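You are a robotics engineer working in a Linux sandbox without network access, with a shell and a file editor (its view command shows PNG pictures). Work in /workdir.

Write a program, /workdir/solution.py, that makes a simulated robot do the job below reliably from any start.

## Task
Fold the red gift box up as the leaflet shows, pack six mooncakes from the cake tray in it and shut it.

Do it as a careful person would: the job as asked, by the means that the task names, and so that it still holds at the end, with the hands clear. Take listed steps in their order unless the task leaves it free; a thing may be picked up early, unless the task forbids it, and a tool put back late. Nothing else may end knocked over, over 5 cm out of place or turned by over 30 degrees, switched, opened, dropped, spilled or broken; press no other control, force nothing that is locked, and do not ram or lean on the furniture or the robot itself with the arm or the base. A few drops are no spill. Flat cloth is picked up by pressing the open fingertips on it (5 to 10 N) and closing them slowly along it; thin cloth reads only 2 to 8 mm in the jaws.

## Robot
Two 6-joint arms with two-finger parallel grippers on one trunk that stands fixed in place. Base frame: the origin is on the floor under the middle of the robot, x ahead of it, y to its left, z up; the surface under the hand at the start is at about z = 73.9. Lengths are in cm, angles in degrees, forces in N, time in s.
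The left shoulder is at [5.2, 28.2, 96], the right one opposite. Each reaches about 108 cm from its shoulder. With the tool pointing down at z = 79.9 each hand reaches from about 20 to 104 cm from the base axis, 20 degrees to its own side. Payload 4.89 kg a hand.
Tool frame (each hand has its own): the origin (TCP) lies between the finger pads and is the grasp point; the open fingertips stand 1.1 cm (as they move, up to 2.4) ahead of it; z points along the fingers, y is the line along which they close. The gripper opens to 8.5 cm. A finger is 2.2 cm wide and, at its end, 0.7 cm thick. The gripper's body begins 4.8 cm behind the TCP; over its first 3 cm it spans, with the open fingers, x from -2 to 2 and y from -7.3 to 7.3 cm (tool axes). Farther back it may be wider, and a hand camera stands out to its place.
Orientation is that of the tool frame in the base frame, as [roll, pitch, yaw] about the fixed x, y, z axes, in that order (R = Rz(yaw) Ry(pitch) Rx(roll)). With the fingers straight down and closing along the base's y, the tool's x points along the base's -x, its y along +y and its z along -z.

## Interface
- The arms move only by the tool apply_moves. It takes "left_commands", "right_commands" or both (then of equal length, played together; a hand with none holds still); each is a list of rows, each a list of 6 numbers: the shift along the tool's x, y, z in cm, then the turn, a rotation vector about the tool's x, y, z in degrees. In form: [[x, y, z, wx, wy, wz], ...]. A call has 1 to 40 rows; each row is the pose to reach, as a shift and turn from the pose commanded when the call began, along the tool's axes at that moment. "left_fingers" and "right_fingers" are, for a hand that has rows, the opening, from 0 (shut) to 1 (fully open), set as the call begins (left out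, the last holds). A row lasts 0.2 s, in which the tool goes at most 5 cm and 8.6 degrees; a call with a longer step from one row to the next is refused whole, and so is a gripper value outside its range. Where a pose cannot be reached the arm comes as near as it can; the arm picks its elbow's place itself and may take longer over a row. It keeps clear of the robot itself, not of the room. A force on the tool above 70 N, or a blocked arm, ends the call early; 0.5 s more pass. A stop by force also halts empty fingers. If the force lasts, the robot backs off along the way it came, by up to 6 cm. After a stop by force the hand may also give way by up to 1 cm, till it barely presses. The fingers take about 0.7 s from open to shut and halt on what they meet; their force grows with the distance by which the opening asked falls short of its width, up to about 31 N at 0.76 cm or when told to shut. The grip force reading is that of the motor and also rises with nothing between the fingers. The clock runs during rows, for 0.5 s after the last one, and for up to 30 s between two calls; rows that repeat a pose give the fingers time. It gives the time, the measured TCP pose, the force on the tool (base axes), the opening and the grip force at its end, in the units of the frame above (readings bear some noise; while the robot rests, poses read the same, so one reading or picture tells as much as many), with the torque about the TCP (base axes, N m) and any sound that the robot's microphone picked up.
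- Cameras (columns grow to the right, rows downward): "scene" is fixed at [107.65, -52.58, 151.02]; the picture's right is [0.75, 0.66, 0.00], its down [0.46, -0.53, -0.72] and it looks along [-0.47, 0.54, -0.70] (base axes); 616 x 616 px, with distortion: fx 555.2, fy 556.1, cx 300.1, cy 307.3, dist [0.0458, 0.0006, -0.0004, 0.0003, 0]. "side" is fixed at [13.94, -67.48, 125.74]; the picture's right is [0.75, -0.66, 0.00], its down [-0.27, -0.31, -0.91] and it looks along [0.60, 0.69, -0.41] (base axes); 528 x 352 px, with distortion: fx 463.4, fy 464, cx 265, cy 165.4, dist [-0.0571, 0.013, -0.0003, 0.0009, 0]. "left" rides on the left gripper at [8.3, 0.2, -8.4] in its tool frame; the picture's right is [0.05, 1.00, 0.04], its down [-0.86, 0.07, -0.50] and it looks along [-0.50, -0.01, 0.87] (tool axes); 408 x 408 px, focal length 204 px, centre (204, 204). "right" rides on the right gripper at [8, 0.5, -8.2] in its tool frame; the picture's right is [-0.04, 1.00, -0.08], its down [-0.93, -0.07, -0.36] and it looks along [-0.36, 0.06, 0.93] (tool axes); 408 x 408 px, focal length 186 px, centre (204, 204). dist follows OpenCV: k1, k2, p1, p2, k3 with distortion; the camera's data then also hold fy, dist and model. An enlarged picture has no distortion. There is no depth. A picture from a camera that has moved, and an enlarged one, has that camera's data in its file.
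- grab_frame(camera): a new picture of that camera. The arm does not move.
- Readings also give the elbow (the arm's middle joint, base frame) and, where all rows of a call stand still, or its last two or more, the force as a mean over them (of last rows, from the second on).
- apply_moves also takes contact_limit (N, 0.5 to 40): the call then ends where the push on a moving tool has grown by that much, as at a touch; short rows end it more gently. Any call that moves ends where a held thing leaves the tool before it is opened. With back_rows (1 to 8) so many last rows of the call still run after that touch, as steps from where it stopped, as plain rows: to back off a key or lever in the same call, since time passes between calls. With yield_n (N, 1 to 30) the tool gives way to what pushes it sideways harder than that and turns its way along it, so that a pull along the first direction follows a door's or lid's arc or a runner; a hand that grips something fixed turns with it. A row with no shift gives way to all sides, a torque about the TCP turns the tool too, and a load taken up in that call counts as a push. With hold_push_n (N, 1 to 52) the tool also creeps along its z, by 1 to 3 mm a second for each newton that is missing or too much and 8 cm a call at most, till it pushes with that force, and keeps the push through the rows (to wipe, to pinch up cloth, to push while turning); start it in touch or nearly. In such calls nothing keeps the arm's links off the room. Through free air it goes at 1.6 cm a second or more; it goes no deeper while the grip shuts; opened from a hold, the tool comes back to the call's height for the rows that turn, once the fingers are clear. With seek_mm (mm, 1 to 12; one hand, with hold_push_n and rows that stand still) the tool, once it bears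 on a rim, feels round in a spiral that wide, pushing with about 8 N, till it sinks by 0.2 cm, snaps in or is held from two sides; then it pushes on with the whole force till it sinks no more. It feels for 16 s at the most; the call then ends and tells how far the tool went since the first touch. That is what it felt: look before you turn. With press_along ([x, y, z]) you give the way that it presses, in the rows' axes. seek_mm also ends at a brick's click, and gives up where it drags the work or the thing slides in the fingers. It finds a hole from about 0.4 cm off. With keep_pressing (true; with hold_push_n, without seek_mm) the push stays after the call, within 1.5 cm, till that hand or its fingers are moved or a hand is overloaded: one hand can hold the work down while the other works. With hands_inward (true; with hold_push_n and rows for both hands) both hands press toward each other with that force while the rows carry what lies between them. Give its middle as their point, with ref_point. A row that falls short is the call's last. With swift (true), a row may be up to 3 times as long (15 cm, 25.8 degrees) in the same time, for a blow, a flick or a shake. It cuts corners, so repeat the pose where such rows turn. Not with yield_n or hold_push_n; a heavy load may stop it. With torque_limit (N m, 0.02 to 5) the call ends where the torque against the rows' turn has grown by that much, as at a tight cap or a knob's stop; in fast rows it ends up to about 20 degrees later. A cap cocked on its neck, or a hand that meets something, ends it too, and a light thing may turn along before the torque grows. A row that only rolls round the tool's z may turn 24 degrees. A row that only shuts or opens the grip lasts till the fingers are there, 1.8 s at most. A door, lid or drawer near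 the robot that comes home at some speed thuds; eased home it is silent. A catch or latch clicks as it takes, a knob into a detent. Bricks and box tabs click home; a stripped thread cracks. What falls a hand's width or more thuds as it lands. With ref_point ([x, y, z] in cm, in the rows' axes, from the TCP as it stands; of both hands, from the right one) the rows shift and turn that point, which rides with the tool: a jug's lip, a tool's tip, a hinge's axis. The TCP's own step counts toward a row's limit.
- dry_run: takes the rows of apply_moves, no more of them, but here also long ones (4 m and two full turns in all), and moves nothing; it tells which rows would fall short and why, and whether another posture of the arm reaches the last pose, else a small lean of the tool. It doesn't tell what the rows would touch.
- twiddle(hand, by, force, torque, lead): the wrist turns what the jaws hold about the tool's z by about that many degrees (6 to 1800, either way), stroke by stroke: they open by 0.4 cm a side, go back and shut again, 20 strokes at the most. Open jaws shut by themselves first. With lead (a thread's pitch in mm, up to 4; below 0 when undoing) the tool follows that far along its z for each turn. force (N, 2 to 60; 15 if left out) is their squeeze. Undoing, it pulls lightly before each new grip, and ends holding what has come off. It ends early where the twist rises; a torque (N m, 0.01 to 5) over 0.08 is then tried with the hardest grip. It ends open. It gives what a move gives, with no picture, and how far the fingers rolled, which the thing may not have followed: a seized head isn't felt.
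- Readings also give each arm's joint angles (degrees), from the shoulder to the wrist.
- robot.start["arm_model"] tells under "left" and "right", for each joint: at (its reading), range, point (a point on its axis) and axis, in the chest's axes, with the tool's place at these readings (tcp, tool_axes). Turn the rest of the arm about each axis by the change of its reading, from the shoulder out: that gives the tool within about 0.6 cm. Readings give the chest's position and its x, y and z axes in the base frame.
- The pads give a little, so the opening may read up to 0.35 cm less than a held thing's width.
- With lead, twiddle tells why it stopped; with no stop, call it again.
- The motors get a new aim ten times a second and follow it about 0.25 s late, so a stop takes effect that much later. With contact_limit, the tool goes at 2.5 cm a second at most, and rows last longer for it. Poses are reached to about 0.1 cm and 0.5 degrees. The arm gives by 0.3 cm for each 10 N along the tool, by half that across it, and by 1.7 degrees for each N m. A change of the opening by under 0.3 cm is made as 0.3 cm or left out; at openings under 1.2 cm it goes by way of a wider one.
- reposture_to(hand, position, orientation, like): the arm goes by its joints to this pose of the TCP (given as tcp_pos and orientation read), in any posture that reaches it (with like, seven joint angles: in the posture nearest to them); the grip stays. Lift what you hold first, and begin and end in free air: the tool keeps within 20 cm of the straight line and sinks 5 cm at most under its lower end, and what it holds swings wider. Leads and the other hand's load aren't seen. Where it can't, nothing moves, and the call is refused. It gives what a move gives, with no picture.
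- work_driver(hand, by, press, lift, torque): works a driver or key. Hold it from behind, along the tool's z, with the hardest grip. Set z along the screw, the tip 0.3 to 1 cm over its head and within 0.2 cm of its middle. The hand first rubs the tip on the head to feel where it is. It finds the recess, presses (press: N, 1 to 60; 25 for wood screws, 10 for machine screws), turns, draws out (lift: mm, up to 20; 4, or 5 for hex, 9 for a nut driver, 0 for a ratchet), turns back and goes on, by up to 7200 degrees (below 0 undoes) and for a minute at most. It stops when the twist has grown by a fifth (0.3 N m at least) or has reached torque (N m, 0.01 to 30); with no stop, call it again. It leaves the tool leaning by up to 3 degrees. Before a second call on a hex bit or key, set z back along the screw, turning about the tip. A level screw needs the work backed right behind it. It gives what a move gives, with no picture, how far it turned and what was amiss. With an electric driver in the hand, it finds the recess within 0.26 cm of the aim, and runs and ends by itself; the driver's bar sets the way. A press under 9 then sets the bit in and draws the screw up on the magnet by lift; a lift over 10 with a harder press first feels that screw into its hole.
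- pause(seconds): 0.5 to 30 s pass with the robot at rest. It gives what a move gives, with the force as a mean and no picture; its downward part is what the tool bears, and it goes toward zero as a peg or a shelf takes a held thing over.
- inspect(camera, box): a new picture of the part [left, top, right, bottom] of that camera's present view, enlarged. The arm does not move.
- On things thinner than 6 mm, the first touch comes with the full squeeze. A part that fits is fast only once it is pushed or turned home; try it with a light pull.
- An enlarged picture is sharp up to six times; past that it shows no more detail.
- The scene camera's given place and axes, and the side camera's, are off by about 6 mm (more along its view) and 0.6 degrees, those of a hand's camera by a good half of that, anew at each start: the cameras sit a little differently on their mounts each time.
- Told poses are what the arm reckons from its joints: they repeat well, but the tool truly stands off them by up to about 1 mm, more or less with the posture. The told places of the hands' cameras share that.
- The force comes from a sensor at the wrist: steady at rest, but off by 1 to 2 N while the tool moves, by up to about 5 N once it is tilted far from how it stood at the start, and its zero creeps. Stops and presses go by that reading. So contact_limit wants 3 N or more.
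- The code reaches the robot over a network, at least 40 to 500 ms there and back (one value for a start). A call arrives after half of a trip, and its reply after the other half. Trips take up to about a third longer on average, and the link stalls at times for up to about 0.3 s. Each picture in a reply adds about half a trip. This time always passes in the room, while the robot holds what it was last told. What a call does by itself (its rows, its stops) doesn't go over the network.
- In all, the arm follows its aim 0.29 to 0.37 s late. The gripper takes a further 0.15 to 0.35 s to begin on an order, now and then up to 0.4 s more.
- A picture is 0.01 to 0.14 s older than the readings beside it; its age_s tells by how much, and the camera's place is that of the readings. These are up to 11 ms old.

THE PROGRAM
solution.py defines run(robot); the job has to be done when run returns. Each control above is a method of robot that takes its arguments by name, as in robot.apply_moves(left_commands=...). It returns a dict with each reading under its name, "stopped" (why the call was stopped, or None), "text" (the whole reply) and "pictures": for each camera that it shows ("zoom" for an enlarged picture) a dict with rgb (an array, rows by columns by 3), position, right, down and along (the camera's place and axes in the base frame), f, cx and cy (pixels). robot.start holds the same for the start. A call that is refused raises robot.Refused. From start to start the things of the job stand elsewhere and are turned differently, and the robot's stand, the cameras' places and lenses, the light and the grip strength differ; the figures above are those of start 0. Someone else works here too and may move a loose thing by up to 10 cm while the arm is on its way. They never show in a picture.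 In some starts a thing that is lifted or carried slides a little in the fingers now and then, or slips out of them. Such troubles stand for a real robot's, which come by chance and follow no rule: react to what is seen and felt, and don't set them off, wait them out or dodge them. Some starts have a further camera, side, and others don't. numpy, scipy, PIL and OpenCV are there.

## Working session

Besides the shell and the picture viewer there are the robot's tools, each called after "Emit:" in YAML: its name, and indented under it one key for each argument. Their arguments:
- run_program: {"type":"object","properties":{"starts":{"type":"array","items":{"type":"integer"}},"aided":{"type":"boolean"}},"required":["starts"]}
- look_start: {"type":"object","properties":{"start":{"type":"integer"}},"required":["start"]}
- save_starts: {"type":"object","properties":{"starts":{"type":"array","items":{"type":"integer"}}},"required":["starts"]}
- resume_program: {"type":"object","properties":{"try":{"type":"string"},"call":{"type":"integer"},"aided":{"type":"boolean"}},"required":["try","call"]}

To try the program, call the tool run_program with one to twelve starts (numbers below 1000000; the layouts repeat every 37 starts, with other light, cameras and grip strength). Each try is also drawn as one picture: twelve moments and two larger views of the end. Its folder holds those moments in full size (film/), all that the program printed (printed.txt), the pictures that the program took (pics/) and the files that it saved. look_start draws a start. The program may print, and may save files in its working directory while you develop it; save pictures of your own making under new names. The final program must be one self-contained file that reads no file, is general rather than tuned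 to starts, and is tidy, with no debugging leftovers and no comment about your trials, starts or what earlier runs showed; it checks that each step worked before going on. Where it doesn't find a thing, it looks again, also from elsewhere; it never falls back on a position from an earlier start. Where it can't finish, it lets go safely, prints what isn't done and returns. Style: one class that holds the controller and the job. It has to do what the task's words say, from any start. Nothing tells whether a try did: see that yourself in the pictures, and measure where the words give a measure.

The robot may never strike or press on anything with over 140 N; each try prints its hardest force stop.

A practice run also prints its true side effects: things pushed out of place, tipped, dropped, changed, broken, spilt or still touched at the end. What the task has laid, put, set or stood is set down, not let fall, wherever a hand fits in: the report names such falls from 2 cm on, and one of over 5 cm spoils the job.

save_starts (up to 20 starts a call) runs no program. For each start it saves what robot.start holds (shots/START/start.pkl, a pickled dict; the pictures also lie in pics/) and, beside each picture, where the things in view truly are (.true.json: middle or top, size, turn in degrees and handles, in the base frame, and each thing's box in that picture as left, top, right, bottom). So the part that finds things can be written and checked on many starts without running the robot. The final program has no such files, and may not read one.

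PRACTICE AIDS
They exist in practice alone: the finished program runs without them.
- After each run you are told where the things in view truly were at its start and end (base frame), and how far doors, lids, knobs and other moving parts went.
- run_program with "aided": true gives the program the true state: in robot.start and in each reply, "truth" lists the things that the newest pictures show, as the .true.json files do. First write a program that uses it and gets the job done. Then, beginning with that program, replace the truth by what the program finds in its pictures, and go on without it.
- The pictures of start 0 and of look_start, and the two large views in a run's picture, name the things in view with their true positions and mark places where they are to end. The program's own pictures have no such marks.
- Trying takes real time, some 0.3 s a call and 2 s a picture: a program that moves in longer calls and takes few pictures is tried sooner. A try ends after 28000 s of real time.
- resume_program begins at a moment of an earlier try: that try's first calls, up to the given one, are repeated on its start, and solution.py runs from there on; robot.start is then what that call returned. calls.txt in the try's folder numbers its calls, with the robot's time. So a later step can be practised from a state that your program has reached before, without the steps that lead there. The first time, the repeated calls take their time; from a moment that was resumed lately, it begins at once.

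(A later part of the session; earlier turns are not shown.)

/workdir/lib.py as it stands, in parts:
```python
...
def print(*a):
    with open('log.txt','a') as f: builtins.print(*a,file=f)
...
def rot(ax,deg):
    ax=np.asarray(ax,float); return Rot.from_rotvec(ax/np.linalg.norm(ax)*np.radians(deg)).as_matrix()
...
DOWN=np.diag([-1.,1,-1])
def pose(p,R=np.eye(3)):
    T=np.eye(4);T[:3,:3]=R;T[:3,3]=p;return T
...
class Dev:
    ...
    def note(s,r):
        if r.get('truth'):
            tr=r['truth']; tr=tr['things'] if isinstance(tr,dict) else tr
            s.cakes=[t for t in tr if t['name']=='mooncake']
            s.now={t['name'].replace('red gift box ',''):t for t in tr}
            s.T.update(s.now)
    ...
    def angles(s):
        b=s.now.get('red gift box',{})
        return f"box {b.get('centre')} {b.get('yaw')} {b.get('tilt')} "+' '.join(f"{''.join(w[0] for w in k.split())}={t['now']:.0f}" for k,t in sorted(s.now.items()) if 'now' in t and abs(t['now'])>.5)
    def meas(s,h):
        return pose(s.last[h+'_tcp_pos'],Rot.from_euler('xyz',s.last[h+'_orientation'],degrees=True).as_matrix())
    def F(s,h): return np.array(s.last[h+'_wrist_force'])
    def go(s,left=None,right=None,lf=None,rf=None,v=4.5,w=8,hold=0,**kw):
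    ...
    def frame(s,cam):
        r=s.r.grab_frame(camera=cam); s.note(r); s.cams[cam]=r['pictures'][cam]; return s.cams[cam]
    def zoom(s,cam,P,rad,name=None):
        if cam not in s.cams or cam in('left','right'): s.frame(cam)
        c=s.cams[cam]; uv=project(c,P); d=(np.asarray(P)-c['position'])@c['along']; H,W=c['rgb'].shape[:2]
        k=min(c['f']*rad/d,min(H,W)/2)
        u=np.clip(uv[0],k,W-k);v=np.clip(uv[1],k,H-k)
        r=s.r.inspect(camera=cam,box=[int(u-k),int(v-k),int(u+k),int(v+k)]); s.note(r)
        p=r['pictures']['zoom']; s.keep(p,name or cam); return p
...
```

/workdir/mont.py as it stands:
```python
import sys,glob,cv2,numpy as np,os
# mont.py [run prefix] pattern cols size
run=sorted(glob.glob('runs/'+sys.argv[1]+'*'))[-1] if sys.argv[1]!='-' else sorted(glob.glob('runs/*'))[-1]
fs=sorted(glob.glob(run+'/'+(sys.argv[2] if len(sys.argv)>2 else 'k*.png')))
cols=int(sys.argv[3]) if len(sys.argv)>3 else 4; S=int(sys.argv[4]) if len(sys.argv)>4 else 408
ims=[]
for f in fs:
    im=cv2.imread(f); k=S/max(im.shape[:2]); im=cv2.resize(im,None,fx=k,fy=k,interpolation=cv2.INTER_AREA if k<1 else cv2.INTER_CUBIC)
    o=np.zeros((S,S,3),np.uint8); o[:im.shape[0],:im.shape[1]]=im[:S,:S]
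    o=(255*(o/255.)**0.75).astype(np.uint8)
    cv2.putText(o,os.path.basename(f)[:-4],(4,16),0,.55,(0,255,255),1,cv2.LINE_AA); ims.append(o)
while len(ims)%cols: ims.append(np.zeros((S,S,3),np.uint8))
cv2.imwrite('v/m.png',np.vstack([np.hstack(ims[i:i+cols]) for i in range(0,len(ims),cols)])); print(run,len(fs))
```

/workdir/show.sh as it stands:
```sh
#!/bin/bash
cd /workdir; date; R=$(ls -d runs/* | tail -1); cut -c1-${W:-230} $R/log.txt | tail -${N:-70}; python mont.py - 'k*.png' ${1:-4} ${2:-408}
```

Emit:
run_program:
  starts: [0]
  aided: true

```text
start 0: the program ran to its end; ended at 24 s after 13 calls; force stops 0; side effects: mc box is still touched; picture: runs/006_start0/film.png
truly, at the start (base frame, cm): red gift box middle [67.4, 15.2, 74.0], turned 3.0 degrees; mooncake middle [66.9, -23.0, 75.7], turned -58.0 degrees; red gift box inside top [67.4, 15.3, 74.1], turned 3.0 degrees; mooncake middle [73.3, -24.4, 75.7], turned -155.0 degrees; mooncake middle [62.5, -12.3, 75.7], turned 74.0 degrees; mooncake middle [60.5, -21.4, 75.7], turned 23.0 degrees; mooncake middle [75.4, -16.6, 75.7], turned -60.0 degrees; mooncake middle [69.0, -15.6, 75.7], turned 54.0 degrees; red gift box back wall middle [67.0, 25.0, 74.0], turned to -0.0 degrees (shut 90.0, open 0.0); red gift box right back ear middle [79.1, 25.5, 74.0], turned to 0.0 degrees (shut 90.0, open 0.0); red gift box lid middle [66.5, 34.4, 74.0], turned to 0.0 degrees (shut 90.0, open 0.0); red gift box right lid wing middle [77.7, 35.3, 74.0], turned to 0.0 degrees (shut 90.0, open 0.0); red gift box right side middle [79.6, 15.8, 74.0], turned to 0.0 degrees (shut 90.0, open 0.0); gift box leaflet middle [95.3, 24.3, 87.2], turned -89.0 degrees; red gift box left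 back ear middle [54.8, 24.4, 74.0], turned to 0.0 degrees (shut 90.0, open 0.0); red gift box left lid wing middle [55.3, 34.3, 74.0], turned to 0.0 degrees (shut 90.0, open 0.0)
truly, at the end (base frame, cm): red gift box middle [67.6, 15.2, 74.0], turned 3.0 degrees; mooncake middle [66.9, -23.0, 75.7], turned -58.0 degrees; red gift box inside top [67.6, 15.3, 74.1], turned 3.0 degrees; mooncake middle [73.3, -24.4, 75.7], turned -155.0 degrees; mooncake middle [62.5, -12.3, 75.7], turned 74.0 degrees; mooncake middle [60.5, -21.4, 75.7], turned 23.0 degrees; mooncake middle [75.4, -16.6, 75.7], turned -60.0 degrees; mooncake middle [69.0, -15.6, 75.7], turned 54.0 degrees; red gift box left side middle [55.4, 14.7, 74.0], turned to 0.0 degrees (shut 90.0, open 0.0); red gift box right side middle [79.8, 15.8, 74.0], turned to 0.0 degrees (shut 90.0, open 0.0); red gift box front wall middle [68.0, 5.4, 74.0], turned to 0.0 degrees (shut 90.0, open 0.0); red gift box left back ear middle [55.0, 24.4, 74.0], turned to 0.0 degrees (shut 90.0, open 0.0); red gift box back wall middle [67.1, 25.0, 74.0], turned to 0.0 degrees (shut 90.0, open 0.0); red gift box left front ear middle [55.9, 4.8, 74.0], turned to 0.0 degrees (shut 90.0, open 0.0); red gift box right front ear middle [80.2, 5.9, 74.0], turned to 0.0 degrees (shut 90.0, open 0.0); red gift box wall top middle [68.2, 2.6, 74.0], turned to -0.0 degrees (shut 90.0, open 0.0)
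truly, parts that move: red gift box back wall turns from 90 (shut) to 0 (open) degrees: -0 at the start, -0 to -0 on the way, 0 at the end; red gift box right back ear turns from 90 (shut) to 0 (open) degrees: 0 at the start, 0 to 0 on the way, 0 at the end; red gift box lid turns from 90 (shut) to 0 (open) degrees: 0 at the start, 0 to 0 on the way, 0 at the end; red gift box right lid wing turns from 90 (shut) to 0 (open) degrees: 0 at the start, 0 to 0 on the way, 0 at the end; red gift box right side turns from 90 (shut) to 0 (open) degrees: 0 at the start, 0 to 0 on the way, 0 at the end; red gift box left back ear turns from 90 (shut) to 0 (open) degrees: 0 at the start, 0 to 0 on the way, 0 at the end; red gift box left lid wing turns from 90 (shut) to 0 (open) degrees: 0 at the start, 0 to 0 on the way, 0 at the end; red gift box left side turns from 90 (shut) to 0 (open) degrees: 0 at the start, 0 to 7.6 on the way, 0 at the end
```

```bash
/workdir/show.sh 3 528
```

```text
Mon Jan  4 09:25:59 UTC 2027
rtouch l [-17.04   0.01   0.03] F[-0.7  0.5  0.7] r [4.02 0.06 0.63] F[-3.  -1.5 14.3] box [67.4, 15.2, 74.0] 3.0 0 
-15.8 l [-15.87  -0.04   0.02] F[-2.4 -1.3  1.8] r [4.03 0.07 0.63] F[-2.7 -1.2 14.5] box [67.4, 15.2, 74.0] 3.0 0 
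-15.6 l [-15.83  -0.02   0.02] F[-5.5 -1.9  3.2] r [4.06 0.06 0.63] F[-1.6 -0.9 14.2] box [67.5, 15.2, 74.0] 3.0 0 
5 l [-15.73   0.01   0.3 ] F[-6.   0.  -0.7] r [4.14 0.04 0.62] F[ 0.5 -0.4 13.8] box [67.6, 15.2, 74.0] 3.0 0 ls=3
10 l [-15.65   0.03   0.73] F[-6.3 -0.1 -1.3] r [4.16 0.05 0.62] F[ 1.2 -0.2 13.6] box [67.6, 15.2, 74.0] 3.0 0 ls=8
20 l [-15.26   0.01   1.61] F[-0.2  0.  -0.8] r [4.17 0.05 0.62] F[ 1.1 -0.2 13.8] box [67.6, 15.2, 74.0] 3.0 0 
30 l [-14.93  -0.02   2.42] F[-0.7  0.1 -0.7] r [4.16 0.05 0.62] F[ 1.1 -0.1 13.8] box [67.6, 15.2, 74.0] 3.0 0 
45 l [-14.17   0.03   3.33] F[-0.4  0.  -0. ] r [4.16 0.05 0.62] F[ 1.1 -0.2 13.8] box [67.6, 15.2, 74.0] 3.0 0 
60 l [-13.12  -0.01   4.12] F[-0.6 -0.2 -0.4] r [4.16 0.05 0.62] F[ 1.1 -0.1 13.8] box [67.6, 15.2, 74.0] 3.0 0 
runs/006_start0 1
```

```bash
cd /workdir && cat > e2.py <<'EOF'
def run(robot):
    d=Dev(robot); B=pose([67.42,15.2,73.92],rot(Z,2.7)); I=np.linalg.inv(B)
    def tip(p,R=DOWN): return B@pose(p,R)@pose([0,0,-2.4])
    def rep(tag):
        print(tag,*[f"{h[0]} {(I@d.meas(h)@[0,0,2.4,1])[:3]} F{np.array(d.last.get(h+'_mean force',d.F(h))).round(1)}" for h in('left','right')],d.angles())
    RR=rot(X,25)@rot(Z,90)@DOWN
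    d.go(left=tip([-17,0,3]),right=tip([4,0,12],RR),lf=0,rf=0)
    d.go(left=tip([-17,0,1]),right=tip([4,0,1.5],RR))
    z=-0.05
    d.go(left=tip([-17,0,z]),right=tip([4,0,-0.3],RR),v=.3); rep('rtouch')
    d.frame('left')
    for pre,lean in((0,0),(1,0),(0,1),(1,1),(2,1)):
        d.go(left=[tip([-16.5,0,2]),tip([-16.5,0,.5])],v=2)
        d.go(left=[tip([-16.5,0,-.15]),tip([-15.6,0,z])],v=.3); rep('push')
        for k in range(pre):
            d.go(left=[tip([-15.6,0,.35]),tip([-15.7,0,.35]),tip([-15.8,0,.3]),tip([-15.9,0,.25]),tip([-16.1,0,.2])],v=.15); rep('pre')
            d.go(left=[tip([-16.1,0,-.15]),tip([-15.6,0,z])],v=.3); rep('push')
        P=[]
        for a in range(0,46,5):
            A=np.radians(a)
            P.append(B@pose([-9.6-4.85*np.cos(A),0,z+4.8*np.sin(A)],rot(Y,-a*lean*.7)@DOWN)@pose([1.1,0,-2.4]))
        d.go(left=P,hold=2); rep(f'arc{pre}{lean}')
        if d.now['left side']['now']>10: break
    else: return
    d.zoom('side',B[:3,3],20)
    d.go(left=[tip([-17,0,3.5]),tip([-17,0,.3])],v=1,hold=2); rep('rel')
    for x,z in((-11.5,1),(-10.8,3),(-9.7,3),(-8.5,3),(-7,2.5)):
        d.go(left=[tip([-13,0,.3]),tip([-11.5,0,1]),tip([x,0,z])],v=1,hold=3); rep(x)
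        d.go(left=[tip([-17,0,z]),tip([-17,0,.3])],v=1,hold=3); rep('rel')
    for k in range(2):
        d.note(robot.pause(seconds=10)); d.frame('left'); rep('wait')
    d.zoom('side',B[:3,3],20)
EOF
cat lib.py e2.py > solution.py
```

```text
(no output)
```

Emit:
run_program:
  starts: [0]
  aided: true

```text
start 0: the program ran to its end; ended at 86 s after 29 calls; force stops 0; side effects: mc box is still touched; picture: runs/007_start0/film.png
truly, at the start (base frame, cm): red gift box middle [67.4, 15.2, 74.0], turned 3.0 degrees; mooncake middle [66.9, -23.0, 75.7], turned -58.0 degrees; red gift box inside top [67.4, 15.3, 74.1], turned 3.0 degrees; mooncake middle [73.3, -24.4, 75.7], turned -155.0 degrees; mooncake middle [62.5, -12.3, 75.7], turned 74.0 degrees; mooncake middle [60.5, -21.4, 75.7], turned 23.0 degrees; mooncake middle [75.4, -16.6, 75.7], turned -60.0 degrees; mooncake middle [69.0, -15.6, 75.7], turned 54.0 degrees; red gift box back wall middle [67.0, 25.0, 74.0], turned to -0.0 degrees (shut 90.0, open 0.0); red gift box right back ear middle [79.1, 25.5, 74.0], turned to 0.0 degrees (shut 90.0, open 0.0); red gift box lid middle [66.5, 34.4, 74.0], turned to 0.0 degrees (shut 90.0, open 0.0); red gift box right lid wing middle [77.7, 35.3, 74.0], turned to 0.0 degrees (shut 90.0, open 0.0); red gift box right side middle [79.6, 15.8, 74.0], turned to 0.0 degrees (shut 90.0, open 0.0); gift box leaflet middle [95.3, 24.3, 87.2], turned -89.0 degrees; red gift box left back ear middle [54.8, 24.4, 74.0], turned to 0.0 degrees (shut 90.0, open 0.0); red gift box left lid wing middle [55.3, 34.3, 74.0], turned to 0.0 degrees (shut 90.0, open 0.0)
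truly, at the end (base frame, cm): red gift box middle [70.8, 15.4, 74.0], turned 3.0 degrees; mooncake middle [66.9, -23.0, 75.7], turned -58.0 degrees; red gift box inside top [70.8, 15.5, 74.1], turned 3.0 degrees; mooncake middle [73.3, -24.4, 75.7], turned -155.0 degrees; mooncake middle [62.5, -12.3, 75.7], turned 74.0 degrees; mooncake middle [60.5, -21.4, 75.7], turned 23.0 degrees; mooncake middle [75.4, -16.6, 75.7], turned -60.0 degrees; mooncake middle [69.0, -15.6, 75.7], turned 54.0 degrees; red gift box left side middle [59.5, 14.8, 76.0], turned to 48.5 degrees (shut 90.0, open 0.0); red gift box front wall middle [71.3, 5.6, 74.0], turned to 0.0 degrees (shut 90.0, open 0.0); red gift box back wall middle [70.3, 25.2, 74.0], turned to 0.0 degrees (shut 90.0, open 0.0); red gift box right side middle [83.0, 16.0, 74.0], turned to 0.2 degrees (shut 90.0, open 0.0); red gift box wall top middle [71.5, 2.8, 74.0], turned to -0.0 degrees (shut 90.0, open 0.0); red gift box left back ear middle [59.0, 24.6, 76.0], turned to -0.0 degrees (shut 90.0, open 0.0); red gift box left front ear middle [60.0, 4.9, 76.0], turned to -0.0 degrees (shut 90.0, open 0.0); red gift box right front ear middle [83.5, 6.1, 74.0], turned to 0.0 degrees (shut 90.0, open 0.0)
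truly, parts that move: red gift box back wall turns from 90 (shut) to 0 (open) degrees: -0 at the start, -0 to -0 on the way, 0 at the end; red gift box right back ear turns from 90 (shut) to 0 (open) degrees: 0 at the start, 0 to 0 on the way, 0 at the end; red gift box lid turns from 90 (shut) to 0 (open) degrees: 0 at the start, 0 to 0 on the way, 0 at the end; red gift box right lid wing turns from 90 (shut) to 0 (open) degrees: 0 at the start, 0 to 0 on the way, 0 at the end; red gift box right side turns from 90 (shut) to 0 (open) degrees: 0 at the start, 0 to 0.2 on the way, 0.2 at the end; red gift box left back ear turns from 90 (shut) to 0 (open) degrees: 0 at the start, 0 to 0 on the way, -0 at the end; red gift box left lid wing turns from 90 (shut) to 0 (open) degrees: 0 at the start, 0 to 0 on the way, 0 at the end; red gift box left side turns from 90 (shut) to 0 (open) degrees: 0 at the start, 0 to 97.1 on the way, 48.5 at the end
```

```bash
/workdir/show.sh 3 528
```

```text
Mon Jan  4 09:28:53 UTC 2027
rtouch l [-17.     0.     0.03] F[-0.9 -0.6  1.2] r [4.04 0.08 0.61] F[-4.6 -2.4 17.7] box [67.4, 15.2, 74.0] 3.0 0 
push l [-15.84   0.02   0.03] F[-6.5 -0.9  3.6] r [4.07 0.09 0.61] F[-3.2 -1.6 17.3] box [67.5, 15.2, 74.0] 3.0 0 
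arc00 l [-14.12  -0.01   3.39] F[-0.8 -0.1 -0.9] r [4.13 0.08 0.62] F[-0.5  0.2 17.4] box [67.6, 15.2, 74.0] 3.0 0 
push l [-15.71  -0.02   0.  ] F[-3.8 -1.   3. ] r [4.13 0.08 0.62] F[-0.1  0.5 16.9] box [67.6, 15.2, 74.0] 3.0 0 
pre l [-16.1   -0.01   0.24] F[-0.2 -0.6 -0.3] r [4.14 0.08 0.62] F[-0.4  0.1 17.4] box [67.6, 15.2, 74.0] 3.0 0 ls=1
push l [-15.72   0.01   0.03] F[-3.2  0.2  3.2] r [4.14 0.08 0.62] F[ 0.   0.4 17.2] box [67.6, 15.2, 74.0] 3.0 0 ls=1
arc10 l [-14.37   0.04   3.44] F[-8.1 -1.6  3.6] r [4.15 0.07 0.62] F[ 0.4  0.5 17. ] box [67.6, 15.2, 74.0] 3.0 0 ls=43
rel l [-17.01  -0.04   0.36] F[-0.3  0.1  0. ] r [4.15 0.07 0.62] F[ 0.   0.4 17.4] box [67.6, 15.2, 74.0] 3.0 0 ls=18
-11.5 l [-11.98  -0.02   1.21] F[-16.1   0.5   6.7] r [ 4.42 -0.11  0.59] F[ 7.4 -1.1 15.2] box [70.7, 15.3, 74.0] 3.0 0 ls=29
rel l [-17.02  -0.     0.3 ] F[-0.3 -0.1  0.3] r [ 4.4  -0.1   0.58] F[ 6.  -1.5 15.9] box [70.6, 15.4, 74.0] 3.0 0 ls=19
-10.8 l [-10.82   0.03   2.97] F[-2.3 -0.4 -1.1] r [ 4.39 -0.09  0.58] F[ 5.9 -1.1 16.1] box [70.8, 15.4, 74.0] 3.0 0 ls=49
rel l [-17.04  -0.03   0.33] F[-0.1 -0.5 -0.8] r [ 4.37 -0.09  0.58] F[ 5.5 -1.1 16.2] box [70.7, 15.4, 74.0] 3.0 0 ls=22
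-9.7 l [-9.7   0.    3.01] F[-2.  -0.2 -0.9] r [ 4.36 -0.09  0.58] F[ 5.3 -1.5 16.1] box [70.9, 15.4, 74.0] 3.0 0 ls=62
rel l [-17.04  -0.     0.35] F[-0.2 -0.2 -0.2] r [ 4.36 -0.08  0.61] F[ 4.9 -2.  16.3] box [70.9, 15.4, 74.0] 3.0 0 ls=30
-8.5 l [-8.53 -0.01  3.03] F[-2.4  0.1 -1.4] r [ 4.35 -0.08  0.61] F[ 4.8 -1.9 16.3] box [70.9, 15.4, 74.0] 3.0 0 ls=77
rel l [-17.04   0.02   0.31] F[-0.6 -0.  -0.4] r [ 4.36 -0.07  0.61] F[ 4.4 -1.8 16.4] box [70.9, 15.4, 74.0] 3.0 0 ls=38
-7 l [-7.05 -0.02  2.44] F[-3.9 -0.1 -1.9] r [ 4.35 -0.07  0.61] F[ 4.4 -1.7 16.3] box [70.9, 15.4, 74.0] 3.0 0 ls=97
rel l [-17.03  -0.03   0.33] F[ 0.  -0.1 -0. ] r [ 4.33 -0.07  0.61] F[ 4.1 -1.7 16.3] box [70.8, 15.4, 74.0] 3.0 0 ls=48
wait l [-17.03  -0.03   0.33] F[ 0.  -0.1 -0. ] r [ 4.33 -0.07  0.61] F[ 4.1 -1.7 16.3] box [70.8, 15.4, 74.0] 3.0 0 ls=48
wait l [-17.03  -0.03   0.33] F[ 0.  -0.1 -0. ] r [ 4.33 -0.07  0.61] F[ 4.1 -1.7 16.3] box [70.8, 15.4, 74.0] 3.0 0 ls=48
runs/007_start0 2
```

```bash
cd /workdir && cat > e3.py <<'EOF'
def run(robot):
    d=Dev(robot); B=pose([70.82,15.4,73.92],rot(Z,2.7)); I=np.linalg.inv(B)
    def tip(p,R=DOWN): return B@pose(p,R)@pose([0,0,-2.4])
    def rep(tag):
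        print(tag,*[f"{h[0]} {(I@d.meas(h)@[0,0,2.4,1])[:3]} F{np.array(d.last.get(h+'_mean force',d.F(h))).round(1)}" for h in('left','right')],d.angles())
    d.frame('left')
    def at(a,r=3.5):
        A=np.radians(a)
        return B@pose([-9.6-r*np.cos(A)-.08*np.sin(A),4,.08+r*np.sin(A)-.08*np.cos(A)],rot(X,-15)@rot(Y,0)@DOWN)@pose([1.1,-.7,-2.4])
    def ov(z):
        return B@pose([-6,4,z],rot(X,-15)@DOWN)@pose([0,-.7,-2.4])
    d.go(left=at(35),v=1)
    for a,h in((97,3),(97,35),(115,3),(130,3)):
        d.go(left=[at(b) for b in np.linspace(35,a,5)],v=1.5,hold=h); rep(a)
        d.go(left=[at(b) for b in np.linspace(a,35,8)],v=1,hold=2); rep('rel')
    for a in(150,165,175):
        d.go(left=[at(b,3.5+np.clip(b-110,0,40)/40*2.6) for b in np.linspace(35,a,12)],v=1.5,hold=3); rep(a)
        if a==175: d.zoom('side',B[:3,3],20)
        d.go(left=[at(b,3.5+np.clip(b-110,0,40)/40*2.6) for b in np.linspace(a,35,12)],v=1.5,hold=3); rep('rel')
    d.zoom('side',B[:3,3],20)
EOF
cat lib.py e3.py > solution.py; tail -5 runs/007_start0/calls.txt
```

```text
25 74.9 s pause
26 75.0 s grab_frame
27 85.7 s pause
28 85.8 s grab_frame
29 86.2 s inspect
```

Emit:
resume_program:
  try: "007_start0"
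  call: 24
  aided: true

```text
start 0: the program ran to its end; ended at 119 s after 19 calls; force stops 0; side effects: mc box is still touched; picture: runs/008_start0/film.png
truly, at the start (base frame, cm): red gift box middle [67.4, 15.2, 74.0], turned 3.0 degrees; mooncake middle [66.9, -23.0, 75.7], turned -58.0 degrees; red gift box inside top [67.4, 15.3, 74.1], turned 3.0 degrees; mooncake middle [73.3, -24.4, 75.7], turned -155.0 degrees; mooncake middle [62.5, -12.3, 75.7], turned 74.0 degrees; mooncake middle [60.5, -21.4, 75.7], turned 23.0 degrees; mooncake middle [75.4, -16.6, 75.7], turned -60.0 degrees; mooncake middle [69.0, -15.6, 75.7], turned 54.0 degrees; red gift box back wall middle [67.0, 25.0, 74.0], turned to -0.0 degrees (shut 90.0, open 0.0); red gift box right back ear middle [79.1, 25.5, 74.0], turned to 0.0 degrees (shut 90.0, open 0.0); red gift box lid middle [66.5, 34.4, 74.0], turned to 0.0 degrees (shut 90.0, open 0.0); red gift box right lid wing middle [77.7, 35.3, 74.0], turned to 0.0 degrees (shut 90.0, open 0.0); red gift box right side middle [79.6, 15.8, 74.0], turned to 0.0 degrees (shut 90.0, open 0.0); gift box leaflet middle [95.3, 24.3, 87.2], turned -89.0 degrees; red gift box left back ear middle [54.8, 24.4, 74.0], turned to 0.0 degrees (shut 90.0, open 0.0); red gift box left lid wing middle [55.3, 34.3, 74.0], turned to 0.0 degrees (shut 90.0, open 0.0)
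truly, at the end (base frame, cm): red gift box middle [70.8, 15.4, 74.0], turned 3.0 degrees; mooncake middle [66.9, -23.0, 75.7], turned -58.0 degrees; red gift box inside top [70.8, 15.5, 74.1], turned 3.0 degrees; mooncake middle [73.3, -24.4, 75.7], turned -155.0 degrees; mooncake middle [62.5, -12.3, 75.7], turned 74.0 degrees; mooncake middle [60.5, -21.4, 75.7], turned 23.0 degrees; mooncake middle [75.4, -16.6, 75.7], turned -60.0 degrees; mooncake middle [69.0, -15.6, 75.7], turned 54.0 degrees; red gift box left back ear middle [59.0, 23.9, 76.7], turned to -41.6 degrees (shut 90.0, open 0.0); red gift box left side middle [61.3, 14.9, 76.6], turned to 92.7 degrees (shut 90.0, open 0.0); red gift box front wall middle [71.3, 5.6, 74.0], turned to 0.0 degrees (shut 90.0, open 0.0); red gift box back wall middle [70.3, 25.2, 74.0], turned to 0.0 degrees (shut 90.0, open 0.0); red gift box right side middle [83.0, 16.0, 74.0], turned to 0.2 degrees (shut 90.0, open 0.0); red gift box wall top middle [71.4, 2.8, 74.0], turned to -0.0 degrees (shut 90.0, open 0.0); red gift box left front ear middle [59.9, 5.6, 76.7], turned to -39.3 degrees (shut 90.0, open 0.0); red gift box right front ear middle [83.5, 6.2, 74.0], turned to 0.0 degrees (shut 90.0, open 0.0)
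truly, parts that move: red gift box back wall turns from 90 (shut) to 0 (open) degrees: -0 at the start, -0 to -0 on the way, 0 at the end; red gift box right back ear turns from 90 (shut) to 0 (open) degrees: 0 at the start, 0 to 0 on the way, 0 at the end; red gift box lid turns from 90 (shut) to 0 (open) degrees: 0 at the start, 0 to 0 on the way, 0 at the end; red gift box right lid wing turns from 90 (shut) to 0 (open) degrees: 0 at the start, 0 to 0 on the way, 0 at the end; red gift box right side turns from 90 (shut) to 0 (open) degrees: 0 at the start, 0 to 0.2 on the way, 0.2 at the end; red gift box left back ear turns from 90 (shut) to 0 (open) degrees: 0 at the start, -82 to 0 on the way, -41.6 at the end; red gift box left lid wing turns from 90 (shut) to 0 (open) degrees: 0 at the start, 0 to 0 on the way, 0 at the end; red gift box left side turns from 90 (shut) to 0 (open) degrees: 0 at the start, 0 to 165.4 on the way, 92.7 at the end
```

```bash
/workdir/show.sh 3 528
```

```text
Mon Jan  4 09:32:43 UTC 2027
97 l [-10.33   3.29   3.72] F[-3.6 -0.7 -0.3] r [ 0.93 -0.08  0.6 ] F[ 4.  -1.7 16.3] box [70.8, 15.4, 74.0] 3.0 0 ls=97
rel l [-13.56   3.28   2.23] F[-1.6 -0.8  0.1] r [ 0.92 -0.08  0.6 ] F[ 3.9 -1.7 16.3] box [70.8, 15.4, 74.0] 3.0 0 ls=58
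97 l [-10.37   3.29   3.73] F[-3.5 -1.8  0. ] r [ 0.91 -0.07  0.6 ] F[ 3.7 -1.6 16.2] box [70.8, 15.4, 74.0] 3.0 0 ls=97
rel l [-13.6    3.31   2.2 ] F[-1.  -1.3  0.1] r [ 0.91 -0.07  0.6 ] F[ 3.5 -1.6 16.3] box [70.8, 15.4, 74.0] 3.0 0 ls=57
115 l [-9.28  3.26  3.49] F[-3.4 -1.3 -0.2] r [ 0.91 -0.07  0.6 ] F[ 3.5 -1.5 16.2] box [70.8, 15.4, 74.0] 3.0 0 ls=114
rel l [-13.55   3.26   2.22] F[-1.4 -1.   0.5] r [ 0.9  -0.07  0.6 ] F[ 3.3 -1.5 16.2] box [70.8, 15.4, 74.0] 3.0 0 ls=61
130 l [-8.52  3.31  2.98] F[-3.  -1.5  0.2] r [ 0.9  -0.07  0.61] F[ 3.2 -1.3 16.2] box [70.8, 15.4, 74.0] 3.0 0 ls=130
rel l [-13.58   3.28   2.21] F[-1.2 -0.8  0.1] r [ 0.9  -0.06  0.6 ] F[ 3.2 -1.4 16.2] box [70.8, 15.4, 74.0] 3.0 0 ls=68
150 l [-5.39  3.31  3.45] F[-3.  -1.2  3.1] r [ 0.89 -0.06  0.61] F[ 3.3 -1.2 16.2] box [70.8, 15.4, 74.0] 3.0 0 lbe=-8 lfe=-8 ls=142
rel l [-13.55   3.31   2.17] F[-0.8 -0.8 -0.4] r [ 0.89 -0.06  0.6 ] F[ 3.  -1.2 16.3] box [70.8, 15.4, 74.0] 3.0 0 lbe=-1 lfe=-1 ls=77
165 l [-4.71  3.25  2.22] F[-7.5 -0.7 11.8] r [ 0.89 -0.06  0.61] F[ 3.6 -0.9 15.9] box [70.8, 15.4, 74.0] 3.0 0 lbe=-53 lfe=-53 ls=157
rel l [-13.6    3.3    2.23] F[-0.8 -1.1  0. ] r [ 0.87 -0.05  0.6 ] F[ 2.9 -1.2 16.4] box [70.8, 15.4, 74.0] 3.0 0 lbe=-26 lfe=-26 ls=85
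175 l [-4.59  3.29  1.49] F[-8.2 -1.4 15. ] r [ 0.88 -0.05  0.61] F[ 3.9 -0.7 15.6] box [70.8, 15.4, 74.0] 3.0 0 lbe=-82 lfe=-79 ls=165
rel l [-13.59   3.29   2.17] F[-1.1 -1.1  0.1] r [ 0.87 -0.05  0.6 ] F[ 2.8 -1.1 16.4] box [70.8, 15.4, 74.0] 3.0 0 lbe=-42 lfe=-39 ls=93
runs/008_start0 2
```

View /workdir/v/m.png

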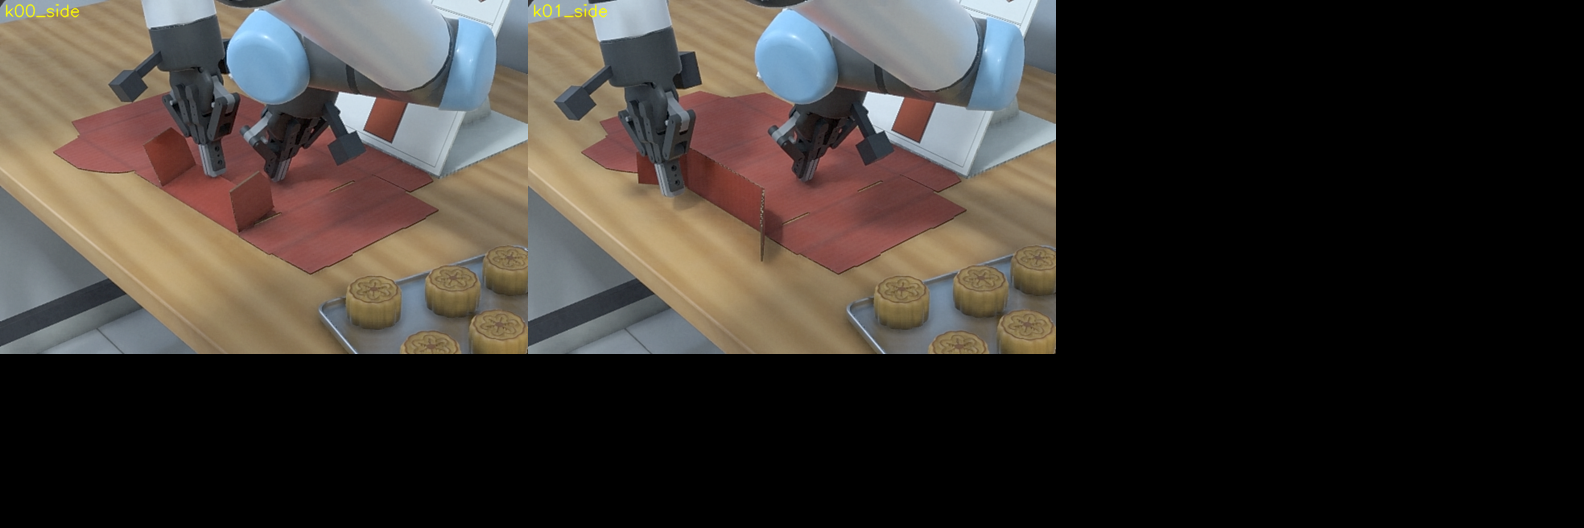

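```bash
cd /workdir && cat > e4.py <<'EOF'
def ori(yaw=0,lean=(0,0)):
    l=np.array([-lean[1],lean[0],0.])
    return Rot.from_rotvec(l,degrees=True).as_matrix()@rot(Z,yaw)@DOWN
def tiplen(w): return np.interp(w,[0,2,4,6,7.5,8.5],[2.4,2.38,2.22,1.9,1.5,1.1])
OT={'left':'right','right':'left'}
PIV={'back wall':(0,7.2),'front wall':(0,-7.2),'left side':(-9.6,0),'right side':(9.6,0)}
class M(Dev):
    def locate(s):
        s.frame('scene')
        b=s.now['red gift box']; c=np.array(b['centre']); A=[(0,0)];Q=[c[:2]]
        for k,p in PIV.items():
            if k in s.now: A.append(p);Q.append(s.now[k]['pivot'][:2])
        A=np.array(A)@[1,1j];Q=np.array(Q)@[1,1j]
        y=np.angle(np.sum((Q-Q.mean())*np.conj(A-A.mean()))+30*np.exp(1j*np.radians(b['yaw'])))
        o=Q.mean()-A.mean()*np.exp(1j*y)
        s.B=pose([o.real,o.imag,73.94],rot(Z,np.degrees(y))); print('locate',o,np.degrees(y),s.angles())
    def tip(s,p,R,w=0): return s.B@pose(p,R)@pose([0,0,-tiplen(w)])
    def rep(s,tag):
        I=np.linalg.inv(s.B)
        snd=[l for l in s.last['text'].split('\n') if 'sound' in l or 'click' in l or 'heard' in l]
        print(tag,*[f"{h[0]} {(I@s.meas(h)@[0,0,2.4,1])[:3]} F{np.array(s.last.get(h+'_mean force',s.F(h))).round(1)} w{s.last[h+'_gripper_width']}" for h in('left','right')],s.angles(),*snd)
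    def mv(s,h,P,f=None,**kw): return s.go(**{h:P,h[0]+'f':f},**kw)
    def up(s,T,z=11):
        T=T.copy(); T[2,3]=max(T[2,3],s.B[2,3]+z); return T
    def setup(s,h,T,w,hp,hR,hw,force=24):
        o=OT[h]
        cs=np.array([[a*1.1,b*(hw/2+.75),0] for a in(-1,1) for b in(-1,1)])@hR.T
        H=lambda z:s.tip([*hp,z+.15-cs[:,2].min()],hR,hw)
        s.go(**{h:s.up(s.cmd[h]),o:s.up(s.cmd[o])})
        s.go(**{h:[s.up(T),T],o:[s.up(H(1)),H(1)],h[0]+'f':w,o[0]+'f':hw})
        s.mv(o,H(-force/22),v=.5); s.rep('hold')
    def hook(s,h,hinge,e,L,yaw,over,hp,hR,hw,c=.55,top=60):
        R=ori(yaw); e=np.array([*e,0.]); O=np.array([*hinge,0.])
        at=lambda r,z:s.tip(O+e*(r+1.1)+Z*z,R)
        s.setup(h,at(L+.6,.8),0,hp,hR,hw)
        s.mv(h,[at(L+.6,-.15),at(L-c,-.1),at(L-c,.35),at(L+.2,.2),at(L+.2,-.15),at(L-c,-.1)],v=.2); s.rep('push')
        P=[]
        for a in range(0,top+1,5):
            r=L-np.interp(a,[20,60],[c,.25]);A=np.radians(a)
            P.append(at(r*np.cos(A),r*np.sin(A)-.05))
        s.mv(h,P); s.rep('arc')
        if over:
            def ov(a,r=3.5):
                A=np.radians(a); return at(r*np.cos(A)+.08*np.sin(A),.08+r*np.sin(A)-.08*np.cos(A))
            s.mv(h,[ov(a) for a in np.linspace(90,over,6)],v=1,hold=1); s.rep('over')
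            s.mv(h,[ov(a) for a in np.linspace(over,90,4)]+[at(2,3.5)],v=1.5); s.rep('rel')
    def ear(s,h,sx,sy,hold=None):
        R=ori(0);w=4.5
        at=lambda u,v,z=1.6:s.tip([sx*(9.6-u),sy*(6.95+v),z],R,w)
        arc=lambda a:at(3.2*np.sin(np.radians(a))-w/2-.4,3.2*np.cos(np.radians(a)))
        T=at(-3.5-w/2-.4,3.2)
        if hold: s.setup(h,T,w,*hold,force=15)
        else: s.mv(h,[s.up(s.cmd[h],9),s.up(T,9),T])
        s.mv(h,[arc(a) for a in range(0,61,20)],v=1.2); s.rep('ear60')
        s.mv(h,[arc(a) for a in range(80,121,20)]+[at(.5,-2.6)],v=1.2); s.rep('ear')
        s.mv(h,at(.5,-2.6),f=1.2,hold=3); s.rep('pinch')
        s.mv(h,[at(.5,-2.6)]*3+[arc(a) for a in(120,90,60,45)],f=w); s.rep('rel')
    def pic(s):
        s.zoom('side',s.B[:3,3],18); s.zoom('scene',s.B[:3,3]+[0,5,0],24)
EOF
cat > e4a.py <<'EOF'
def run(robot):
    d=M(robot); d.locate(); d.frame('left')
    d.hook('right',(-9.6,0),(-1,0),5.2,0,150,(6,0),ori(0,(0,32)),0)
    d.locate()
    d.hook('left',(9.6,0),(1,0),5.2,0,150,(-6,0),ori(0,(0,-35)),0)
    d.pic(); d.locate()
    d.ear('right',-1,-1,((0,12),ori(-90,(0,15)),8.5))
    d.ear('right',1,-1)
    d.locate()
    d.ear('left',-1,1,((0,-10),ori(90,(0,-15)),8.5))
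    d.ear('left',1,1)
    d.pic(); d.locate()
EOF
cat lib.py e4.py e4a.py > solution.py
```

```text
(no output)
```

Emit:
run_program:
  starts: [0]
  aided: true

```text
start 0: the program ran to its end; ended at 103 s after 48 calls; force stops 0; side effects: mc box front is still touched; mc box right side is still touched; picture: runs/009_start0/film.png
truly, at the start (base frame, cm): red gift box middle [67.4, 15.2, 74.0], turned 3.0 degrees; mooncake middle [66.9, -23.0, 75.7], turned -58.0 degrees; red gift box inside top [67.4, 15.3, 74.1], turned 3.0 degrees; mooncake middle [73.3, -24.4, 75.7], turned -155.0 degrees; mooncake middle [62.5, -12.3, 75.7], turned 74.0 degrees; mooncake middle [60.5, -21.4, 75.7], turned 23.0 degrees; mooncake middle [75.4, -16.6, 75.7], turned -60.0 degrees; mooncake middle [69.0, -15.6, 75.7], turned 54.0 degrees; red gift box back wall middle [67.0, 25.0, 74.0], turned to -0.0 degrees (shut 90.0, open 0.0); red gift box right back ear middle [79.1, 25.5, 74.0], turned to 0.0 degrees (shut 90.0, open 0.0); red gift box lid middle [66.5, 34.4, 74.0], turned to 0.0 degrees (shut 90.0, open 0.0); red gift box right lid wing middle [77.7, 35.3, 74.0], turned to 0.0 degrees (shut 90.0, open 0.0); red gift box right side middle [79.6, 15.8, 74.0], turned to 0.0 degrees (shut 90.0, open 0.0); gift box leaflet middle [95.3, 24.3, 87.2], turned -89.0 degrees; red gift box left back ear middle [54.8, 24.4, 74.0], turned to 0.0 degrees (shut 90.0, open 0.0); red gift box left lid wing middle [55.3, 34.3, 74.0], turned to 0.0 degrees (shut 90.0, open 0.0)
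truly, at the end (base frame, cm): red gift box middle [66.3, 15.0, 74.0], turned 3.0 degrees; mooncake middle [66.9, -23.0, 75.7], turned -58.0 degrees; red gift box inside top [66.3, 15.1, 74.1], turned 3.0 degrees; mooncake middle [73.3, -24.4, 75.7], turned -155.0 degrees; mooncake middle [62.5, -12.3, 75.7], turned 74.0 degrees; mooncake middle [60.5, -21.4, 75.7], turned 23.0 degrees; mooncake middle [75.4, -16.6, 75.7], turned -60.0 degrees; mooncake middle [69.0, -15.6, 75.7], turned 54.0 degrees; red gift box right back ear middle [75.6, 25.2, 76.6], turned to 1.4 degrees (shut 90.0, open 0.0); red gift box front wall middle [66.8, 5.2, 74.0], turned to -0.0 degrees (shut 90.0, open 0.0); red gift box wall top middle [66.9, 2.4, 74.0], turned to 0.1 degrees (shut 90.0, open 0.0); red gift box inner wall middle [67.1, -0.4, 74.0], turned to 0.1 degrees (shut 90.0, open 0.0); red gift box right front ear middle [76.8, 5.6, 76.6], turned to -2.8 degrees (shut 90.0, open 0.0); red gift box right side middle [76.1, 15.5, 76.6], turned to 84.7 degrees (shut 90.0, open 0.0); red gift box right lid wing middle [76.6, 35.1, 74.0], turned to 0.1 degrees (shut 90.0, open 0.0); red gift box left front ear middle [56.9, 4.6, 76.6], turned to -1.2 degrees (shut 90.0, open 0.0)
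truly, parts that move: red gift box back wall turns from 90 (shut) to 0 (open) degrees: -0 at the start, -1.2 to -0 on the way, 0 at the end; red gift box right back ear turns from 90 (shut) to 0 (open) degrees: 0 at the start, -9.3 to 6.9 on the way, 1.4 at the end; red gift box lid turns from 90 (shut) to 0 (open) degrees: 0 at the start, 0 to 0.1 on the way, 0 at the end; red gift box right lid wing turns from 90 (shut) to 0 (open) degrees: 0 at the start, 0 to 0.1 on the way, 0.1 at the end; red gift box right side turns from 90 (shut) to 0 (open) degrees: 0 at the start, 0 to 143.2 on the way, 84.7 at the end; red gift box left back ear turns from 90 (shut) to 0 (open) degrees: 0 at the start, -9.5 to 0 on the way, -1.3 at the end; red gift box left lid wing turns from 90 (shut) to 0 (open) degrees: 0 at the start, 0 to 0.1 on the way, 0.1 at the end; red gift box left side turns from 90 (shut) to 0 (open) degrees: 0 at the start, 0 to 145.4 on the way, 125.5 at the end
```

```bash
/workdir/show.sh 4 460
```

```text
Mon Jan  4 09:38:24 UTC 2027
locate (67.40915201851733+15.194306205600238j) 2.532050125659484 box [67.4, 15.2, 74.0] 3.0 0 
hold l [6.02 0.01 0.26] F[-8.2 -0.8 17.6] w0.0 r [-16.51   0.08   0.83] F[-0.1  0.2  0.3] w0.0 box [67.4, 15.2, 74.0] 3.0 0 
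push l [6.22 0.04 0.26] F[-1.9 -0.5 16. ] w0.0 r [-15.68   0.04  -0.02] F[-6.9 -0.5  3.2] w0.0 box [67.6, 15.2, 74.0] 3.0 0 ls=1
arc l [6.25 0.04 0.26] F[-1.2 -0.9 16.1] w0.0 r [-13.32   0.05   4.28] F[-2.8  1.1  0.5] w0.0 box [67.7, 15.2, 74.0] 3.0 0 ls=57
over l [6.25 0.04 0.26] F[-1.  -0.8 15.4] w0.0 r [-7.79  0.02  2.13] F[-4.3 -2.7  4.7] w0.0 box [67.7, 15.2, 74.0] 3.0 0 lbe=-9 lfe=-9 ls=143
rel l [6.25 0.04 0.26] F[-1.4 -0.9 16.3] w0.0 r [-12.72   0.04   3.42] F[ 0.1  0.2 -0.2] w0.0 box [67.7, 15.2, 74.0] 3.0 0 ls=74
locate (67.68+15.219999999999999j) 2.7459401394731073 box [67.7, 15.2, 74.0] 3.0 0 ls=74
hold l [16.52 -0.    0.81] F[-0.3 -0.5 -0.3] w0.0 r [-5.96  0.05  0.3 ] F[-4.4 -2.3 17.5] w0.0 box [67.6, 15.2, 74.0] 3.0 0 ls=74
push l [15.75  0.01  0.06] F[10.9 -0.1  0.1] w0.0 r [-5.99  0.07  0.3 ] F[-5.5 -1.9 17.7] w0.0 box [67.5, 15.3, 74.0] 3.0 0 ls=74 rs=2
arc l [13.23  0.03  4.37] F[3.  0.9 0.1] w0.0 r [-6.    0.07  0.3 ] F[-5.3 -2.  17.5] w0.0 box [67.5, 15.3, 74.0] 3.0 0 ls=74 rs=60
over l [7.88 0.02 2.21] F[ 4.1 -0.2  3.9] w0.0 r [-6.    0.08  0.3 ] F[-5.  -1.6 17.4] w0.0 box [67.5, 15.3, 74.0] 3.0 0 ls=74 rbe=-9 rfe=-9 rs=143
rel l [12.63  0.04  3.58] F[-0.6 -0.9 -0.1] w0.0 r [-5.99  0.08  0.3 ] F[-5.1 -1.3 17.9] w0.0 box [67.5, 15.3, 74.0] 3.0 0 ls=74 rs=74
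locate (67.54+15.28j) 2.7542431640693614 box [67.5, 15.3, 74.0] 3.0 0 ls=74 rs=74
hold l [ 0.04 11.67 -0.88] F[-4.5 -2.  14.8] w8.57 r [-15.74 -10.14   1.39] F[-0.1  0.1  0.3] w4.49 box [67.6, 15.3, 74.0] 3.0 0 ls=74
ear60 l [ 0.1  11.69 -0.88] F[-3.  -1.8 14.1] w8.57 r [-9.47 -8.62  1.45] F[-2.9 -1.6  0.9] w4.44 box [67.6, 15.3, 74.0] 3.0 0 ls=127
ear l [ 0.1  11.69 -0.88] F[-2.9 -1.8 14. ] w8.57 r [-9.19 -4.35  1.41] F[-1.8 -1.9  1.8] w4.49 box [67.6, 15.3, 74.0] 3.0 0 ls=134
pinch l [ 0.1  11.69 -0.88] F[-2.8 -1.6 14.1] w8.57 r [-9.16 -4.3   1.46] F[-3.  -0.5  2.2] w0.92 box [67.6, 15.3, 74.0] 3.0 0 lbe=-2 lfe=-2 ls=139
rel l [ 0.12 11.69 -0.86] F[-3.  -1.4 14.6] w8.57 r [-10.03  -9.19   1.38] F[-1.5  1.4  0.7] w4.56 box [67.7, 15.3, 74.0] 3.0 0 lbe=-1 ls=112
ear60 l [ 0.12 11.69 -0.86] F[-3.  -1.3 14.3] w8.57 r [ 9.51 -8.58  1.43] F[ 2.3 -1.7  1.1] w4.52 box [67.6, 15.3, 74.0] 3.0 0 lbe=-1 rs=132
ear l [ 0.12 11.69 -0.86] F[-2.8 -1.8 14.2] w8.57 r [ 9.16 -4.41  1.45] F[ 2.  -2.   1.7] w4.56 box [67.6, 15.3, 74.0] 3.0 0 lbe=-1 rfe=-1 rs=139
pinch l [ 0.12 11.69 -0.86] F[-2.9 -1.3 14.1] w8.57 r [ 9.16 -4.32  1.57] F[ 2.3 -1.4  3.2] w1.21 box [67.6, 15.3, 74.0] 3.0 0 lbe=-1 rbe=-4 rfe=-4 rs=141
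rel l [ 0.11 11.69 -0.86] F[-3.2 -1.1 14.4] w8.57 r [10.01 -9.15  1.4 ] F[1.  0.6 1.3] w4.49 box [67.6, 15.3, 74.0] 3.0 0 lbe=-1 rbe=-1 rs=121
locate (67.62804425786925+15.304156422320284j) 2.8861483152576457 box [67.6, 15.3, 74.0] 3.0 0 lbe=-1 rbe=-1 rs=120
hold l [-15.77  10.15   1.34] F[-0.8 -0.6  0.5] w4.49 r [ 0.06 -9.65 -0.87] F[-2.8 -1.1 11.5] w8.57 box [66.6, 15.2, 74.0] 1.0 0 lbe=-1 ls=78
ear60 l [-9.57  8.54  1.43] F[-4.8  0.9  1.7] w4.52 r [ 0.15 -9.67 -0.85] F[-0.7 -0.8 11. ] w8.57 box [66.8, 15.2, 74.0] 0.0 0 lbe=-1 lfe=-1 ls=139
ear l [-9.16  4.43  1.55] F[-3.4  2.9  2.6] w4.61 r [ 0.19 -9.73 -0.87] F[ 0.3 -2.4 11. ] w8.57 box [67.0, 15.1, 74.0] 0.0 0 lbe=-3 lfe=-3 ls=141
pinch l [-9.08  4.18  1.63] F[-3.1 -2.5  5.7] w1.28 r [ 0.2  -9.69 -0.87] F[ 0.7 -1.6 10.9] w8.57 box [67.0, 15.2, 74.0] 0.0 0 lbe=-10 lfe=-9 ls=145
rel l [-10.01   9.2    1.35] F[-1.5 -1.2  1. ] w4.52 r [ 0.2  -9.68 -0.87] F[ 0.4 -1.2 11.4] w8.57 box [67.0, 15.2, 74.0] 0.0 0 lbe=-1 lfe=-1 ls=126
ear60 l [9.68 8.73 1.45] F[4.  2.8 0.7] w4.52 r [ 0.11 -9.71 -0.87] F[-3.1 -2.9 12.5] w8.57 box [66.8, 15.1, 74.1] 1.0 0 rbe=3 rfe=-14 rs=109
ear l [9.25 4.58 1.53] F[4.7 4.1 1.2] w4.52 r [ 0.1  -9.71 -0.88] F[-3.7 -3.3 12. ] w8.6 box [66.6, 15.0, 74.1] 2.0 0 bw=-1 lfe=-1 rbe=7 rfe=-14 rs=109
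pinch l [9.24 4.48 1.56] F[3.6 3.3 1.6] w1.21 r [ 0.1  -9.74 -0.88] F[-3.8 -4.  12.3] w8.6 box [66.5, 14.9, 74.0] 2.0 0 lfe=-1 rbe=1 rfe=-14 rs=109
rel l [9.96 9.23 1.36] F[-0.4 -0.2 -0.1] w4.49 r [ 0.14 -9.63 -0.89] F[-1.8 -0.7 11.6] w8.6 box [66.3, 15.0, 74.0] 3.0 0 lfe=-1 rbe=1 rfe=-3 rs=85
locate (66.31047022396406+14.993453759406513j) 3.0422336410388713 box [66.3, 15.0, 74.0] 3.0 0 lfe=-1 rbe=1 rfe=-3 rs=85
runs/009_start0 4
```

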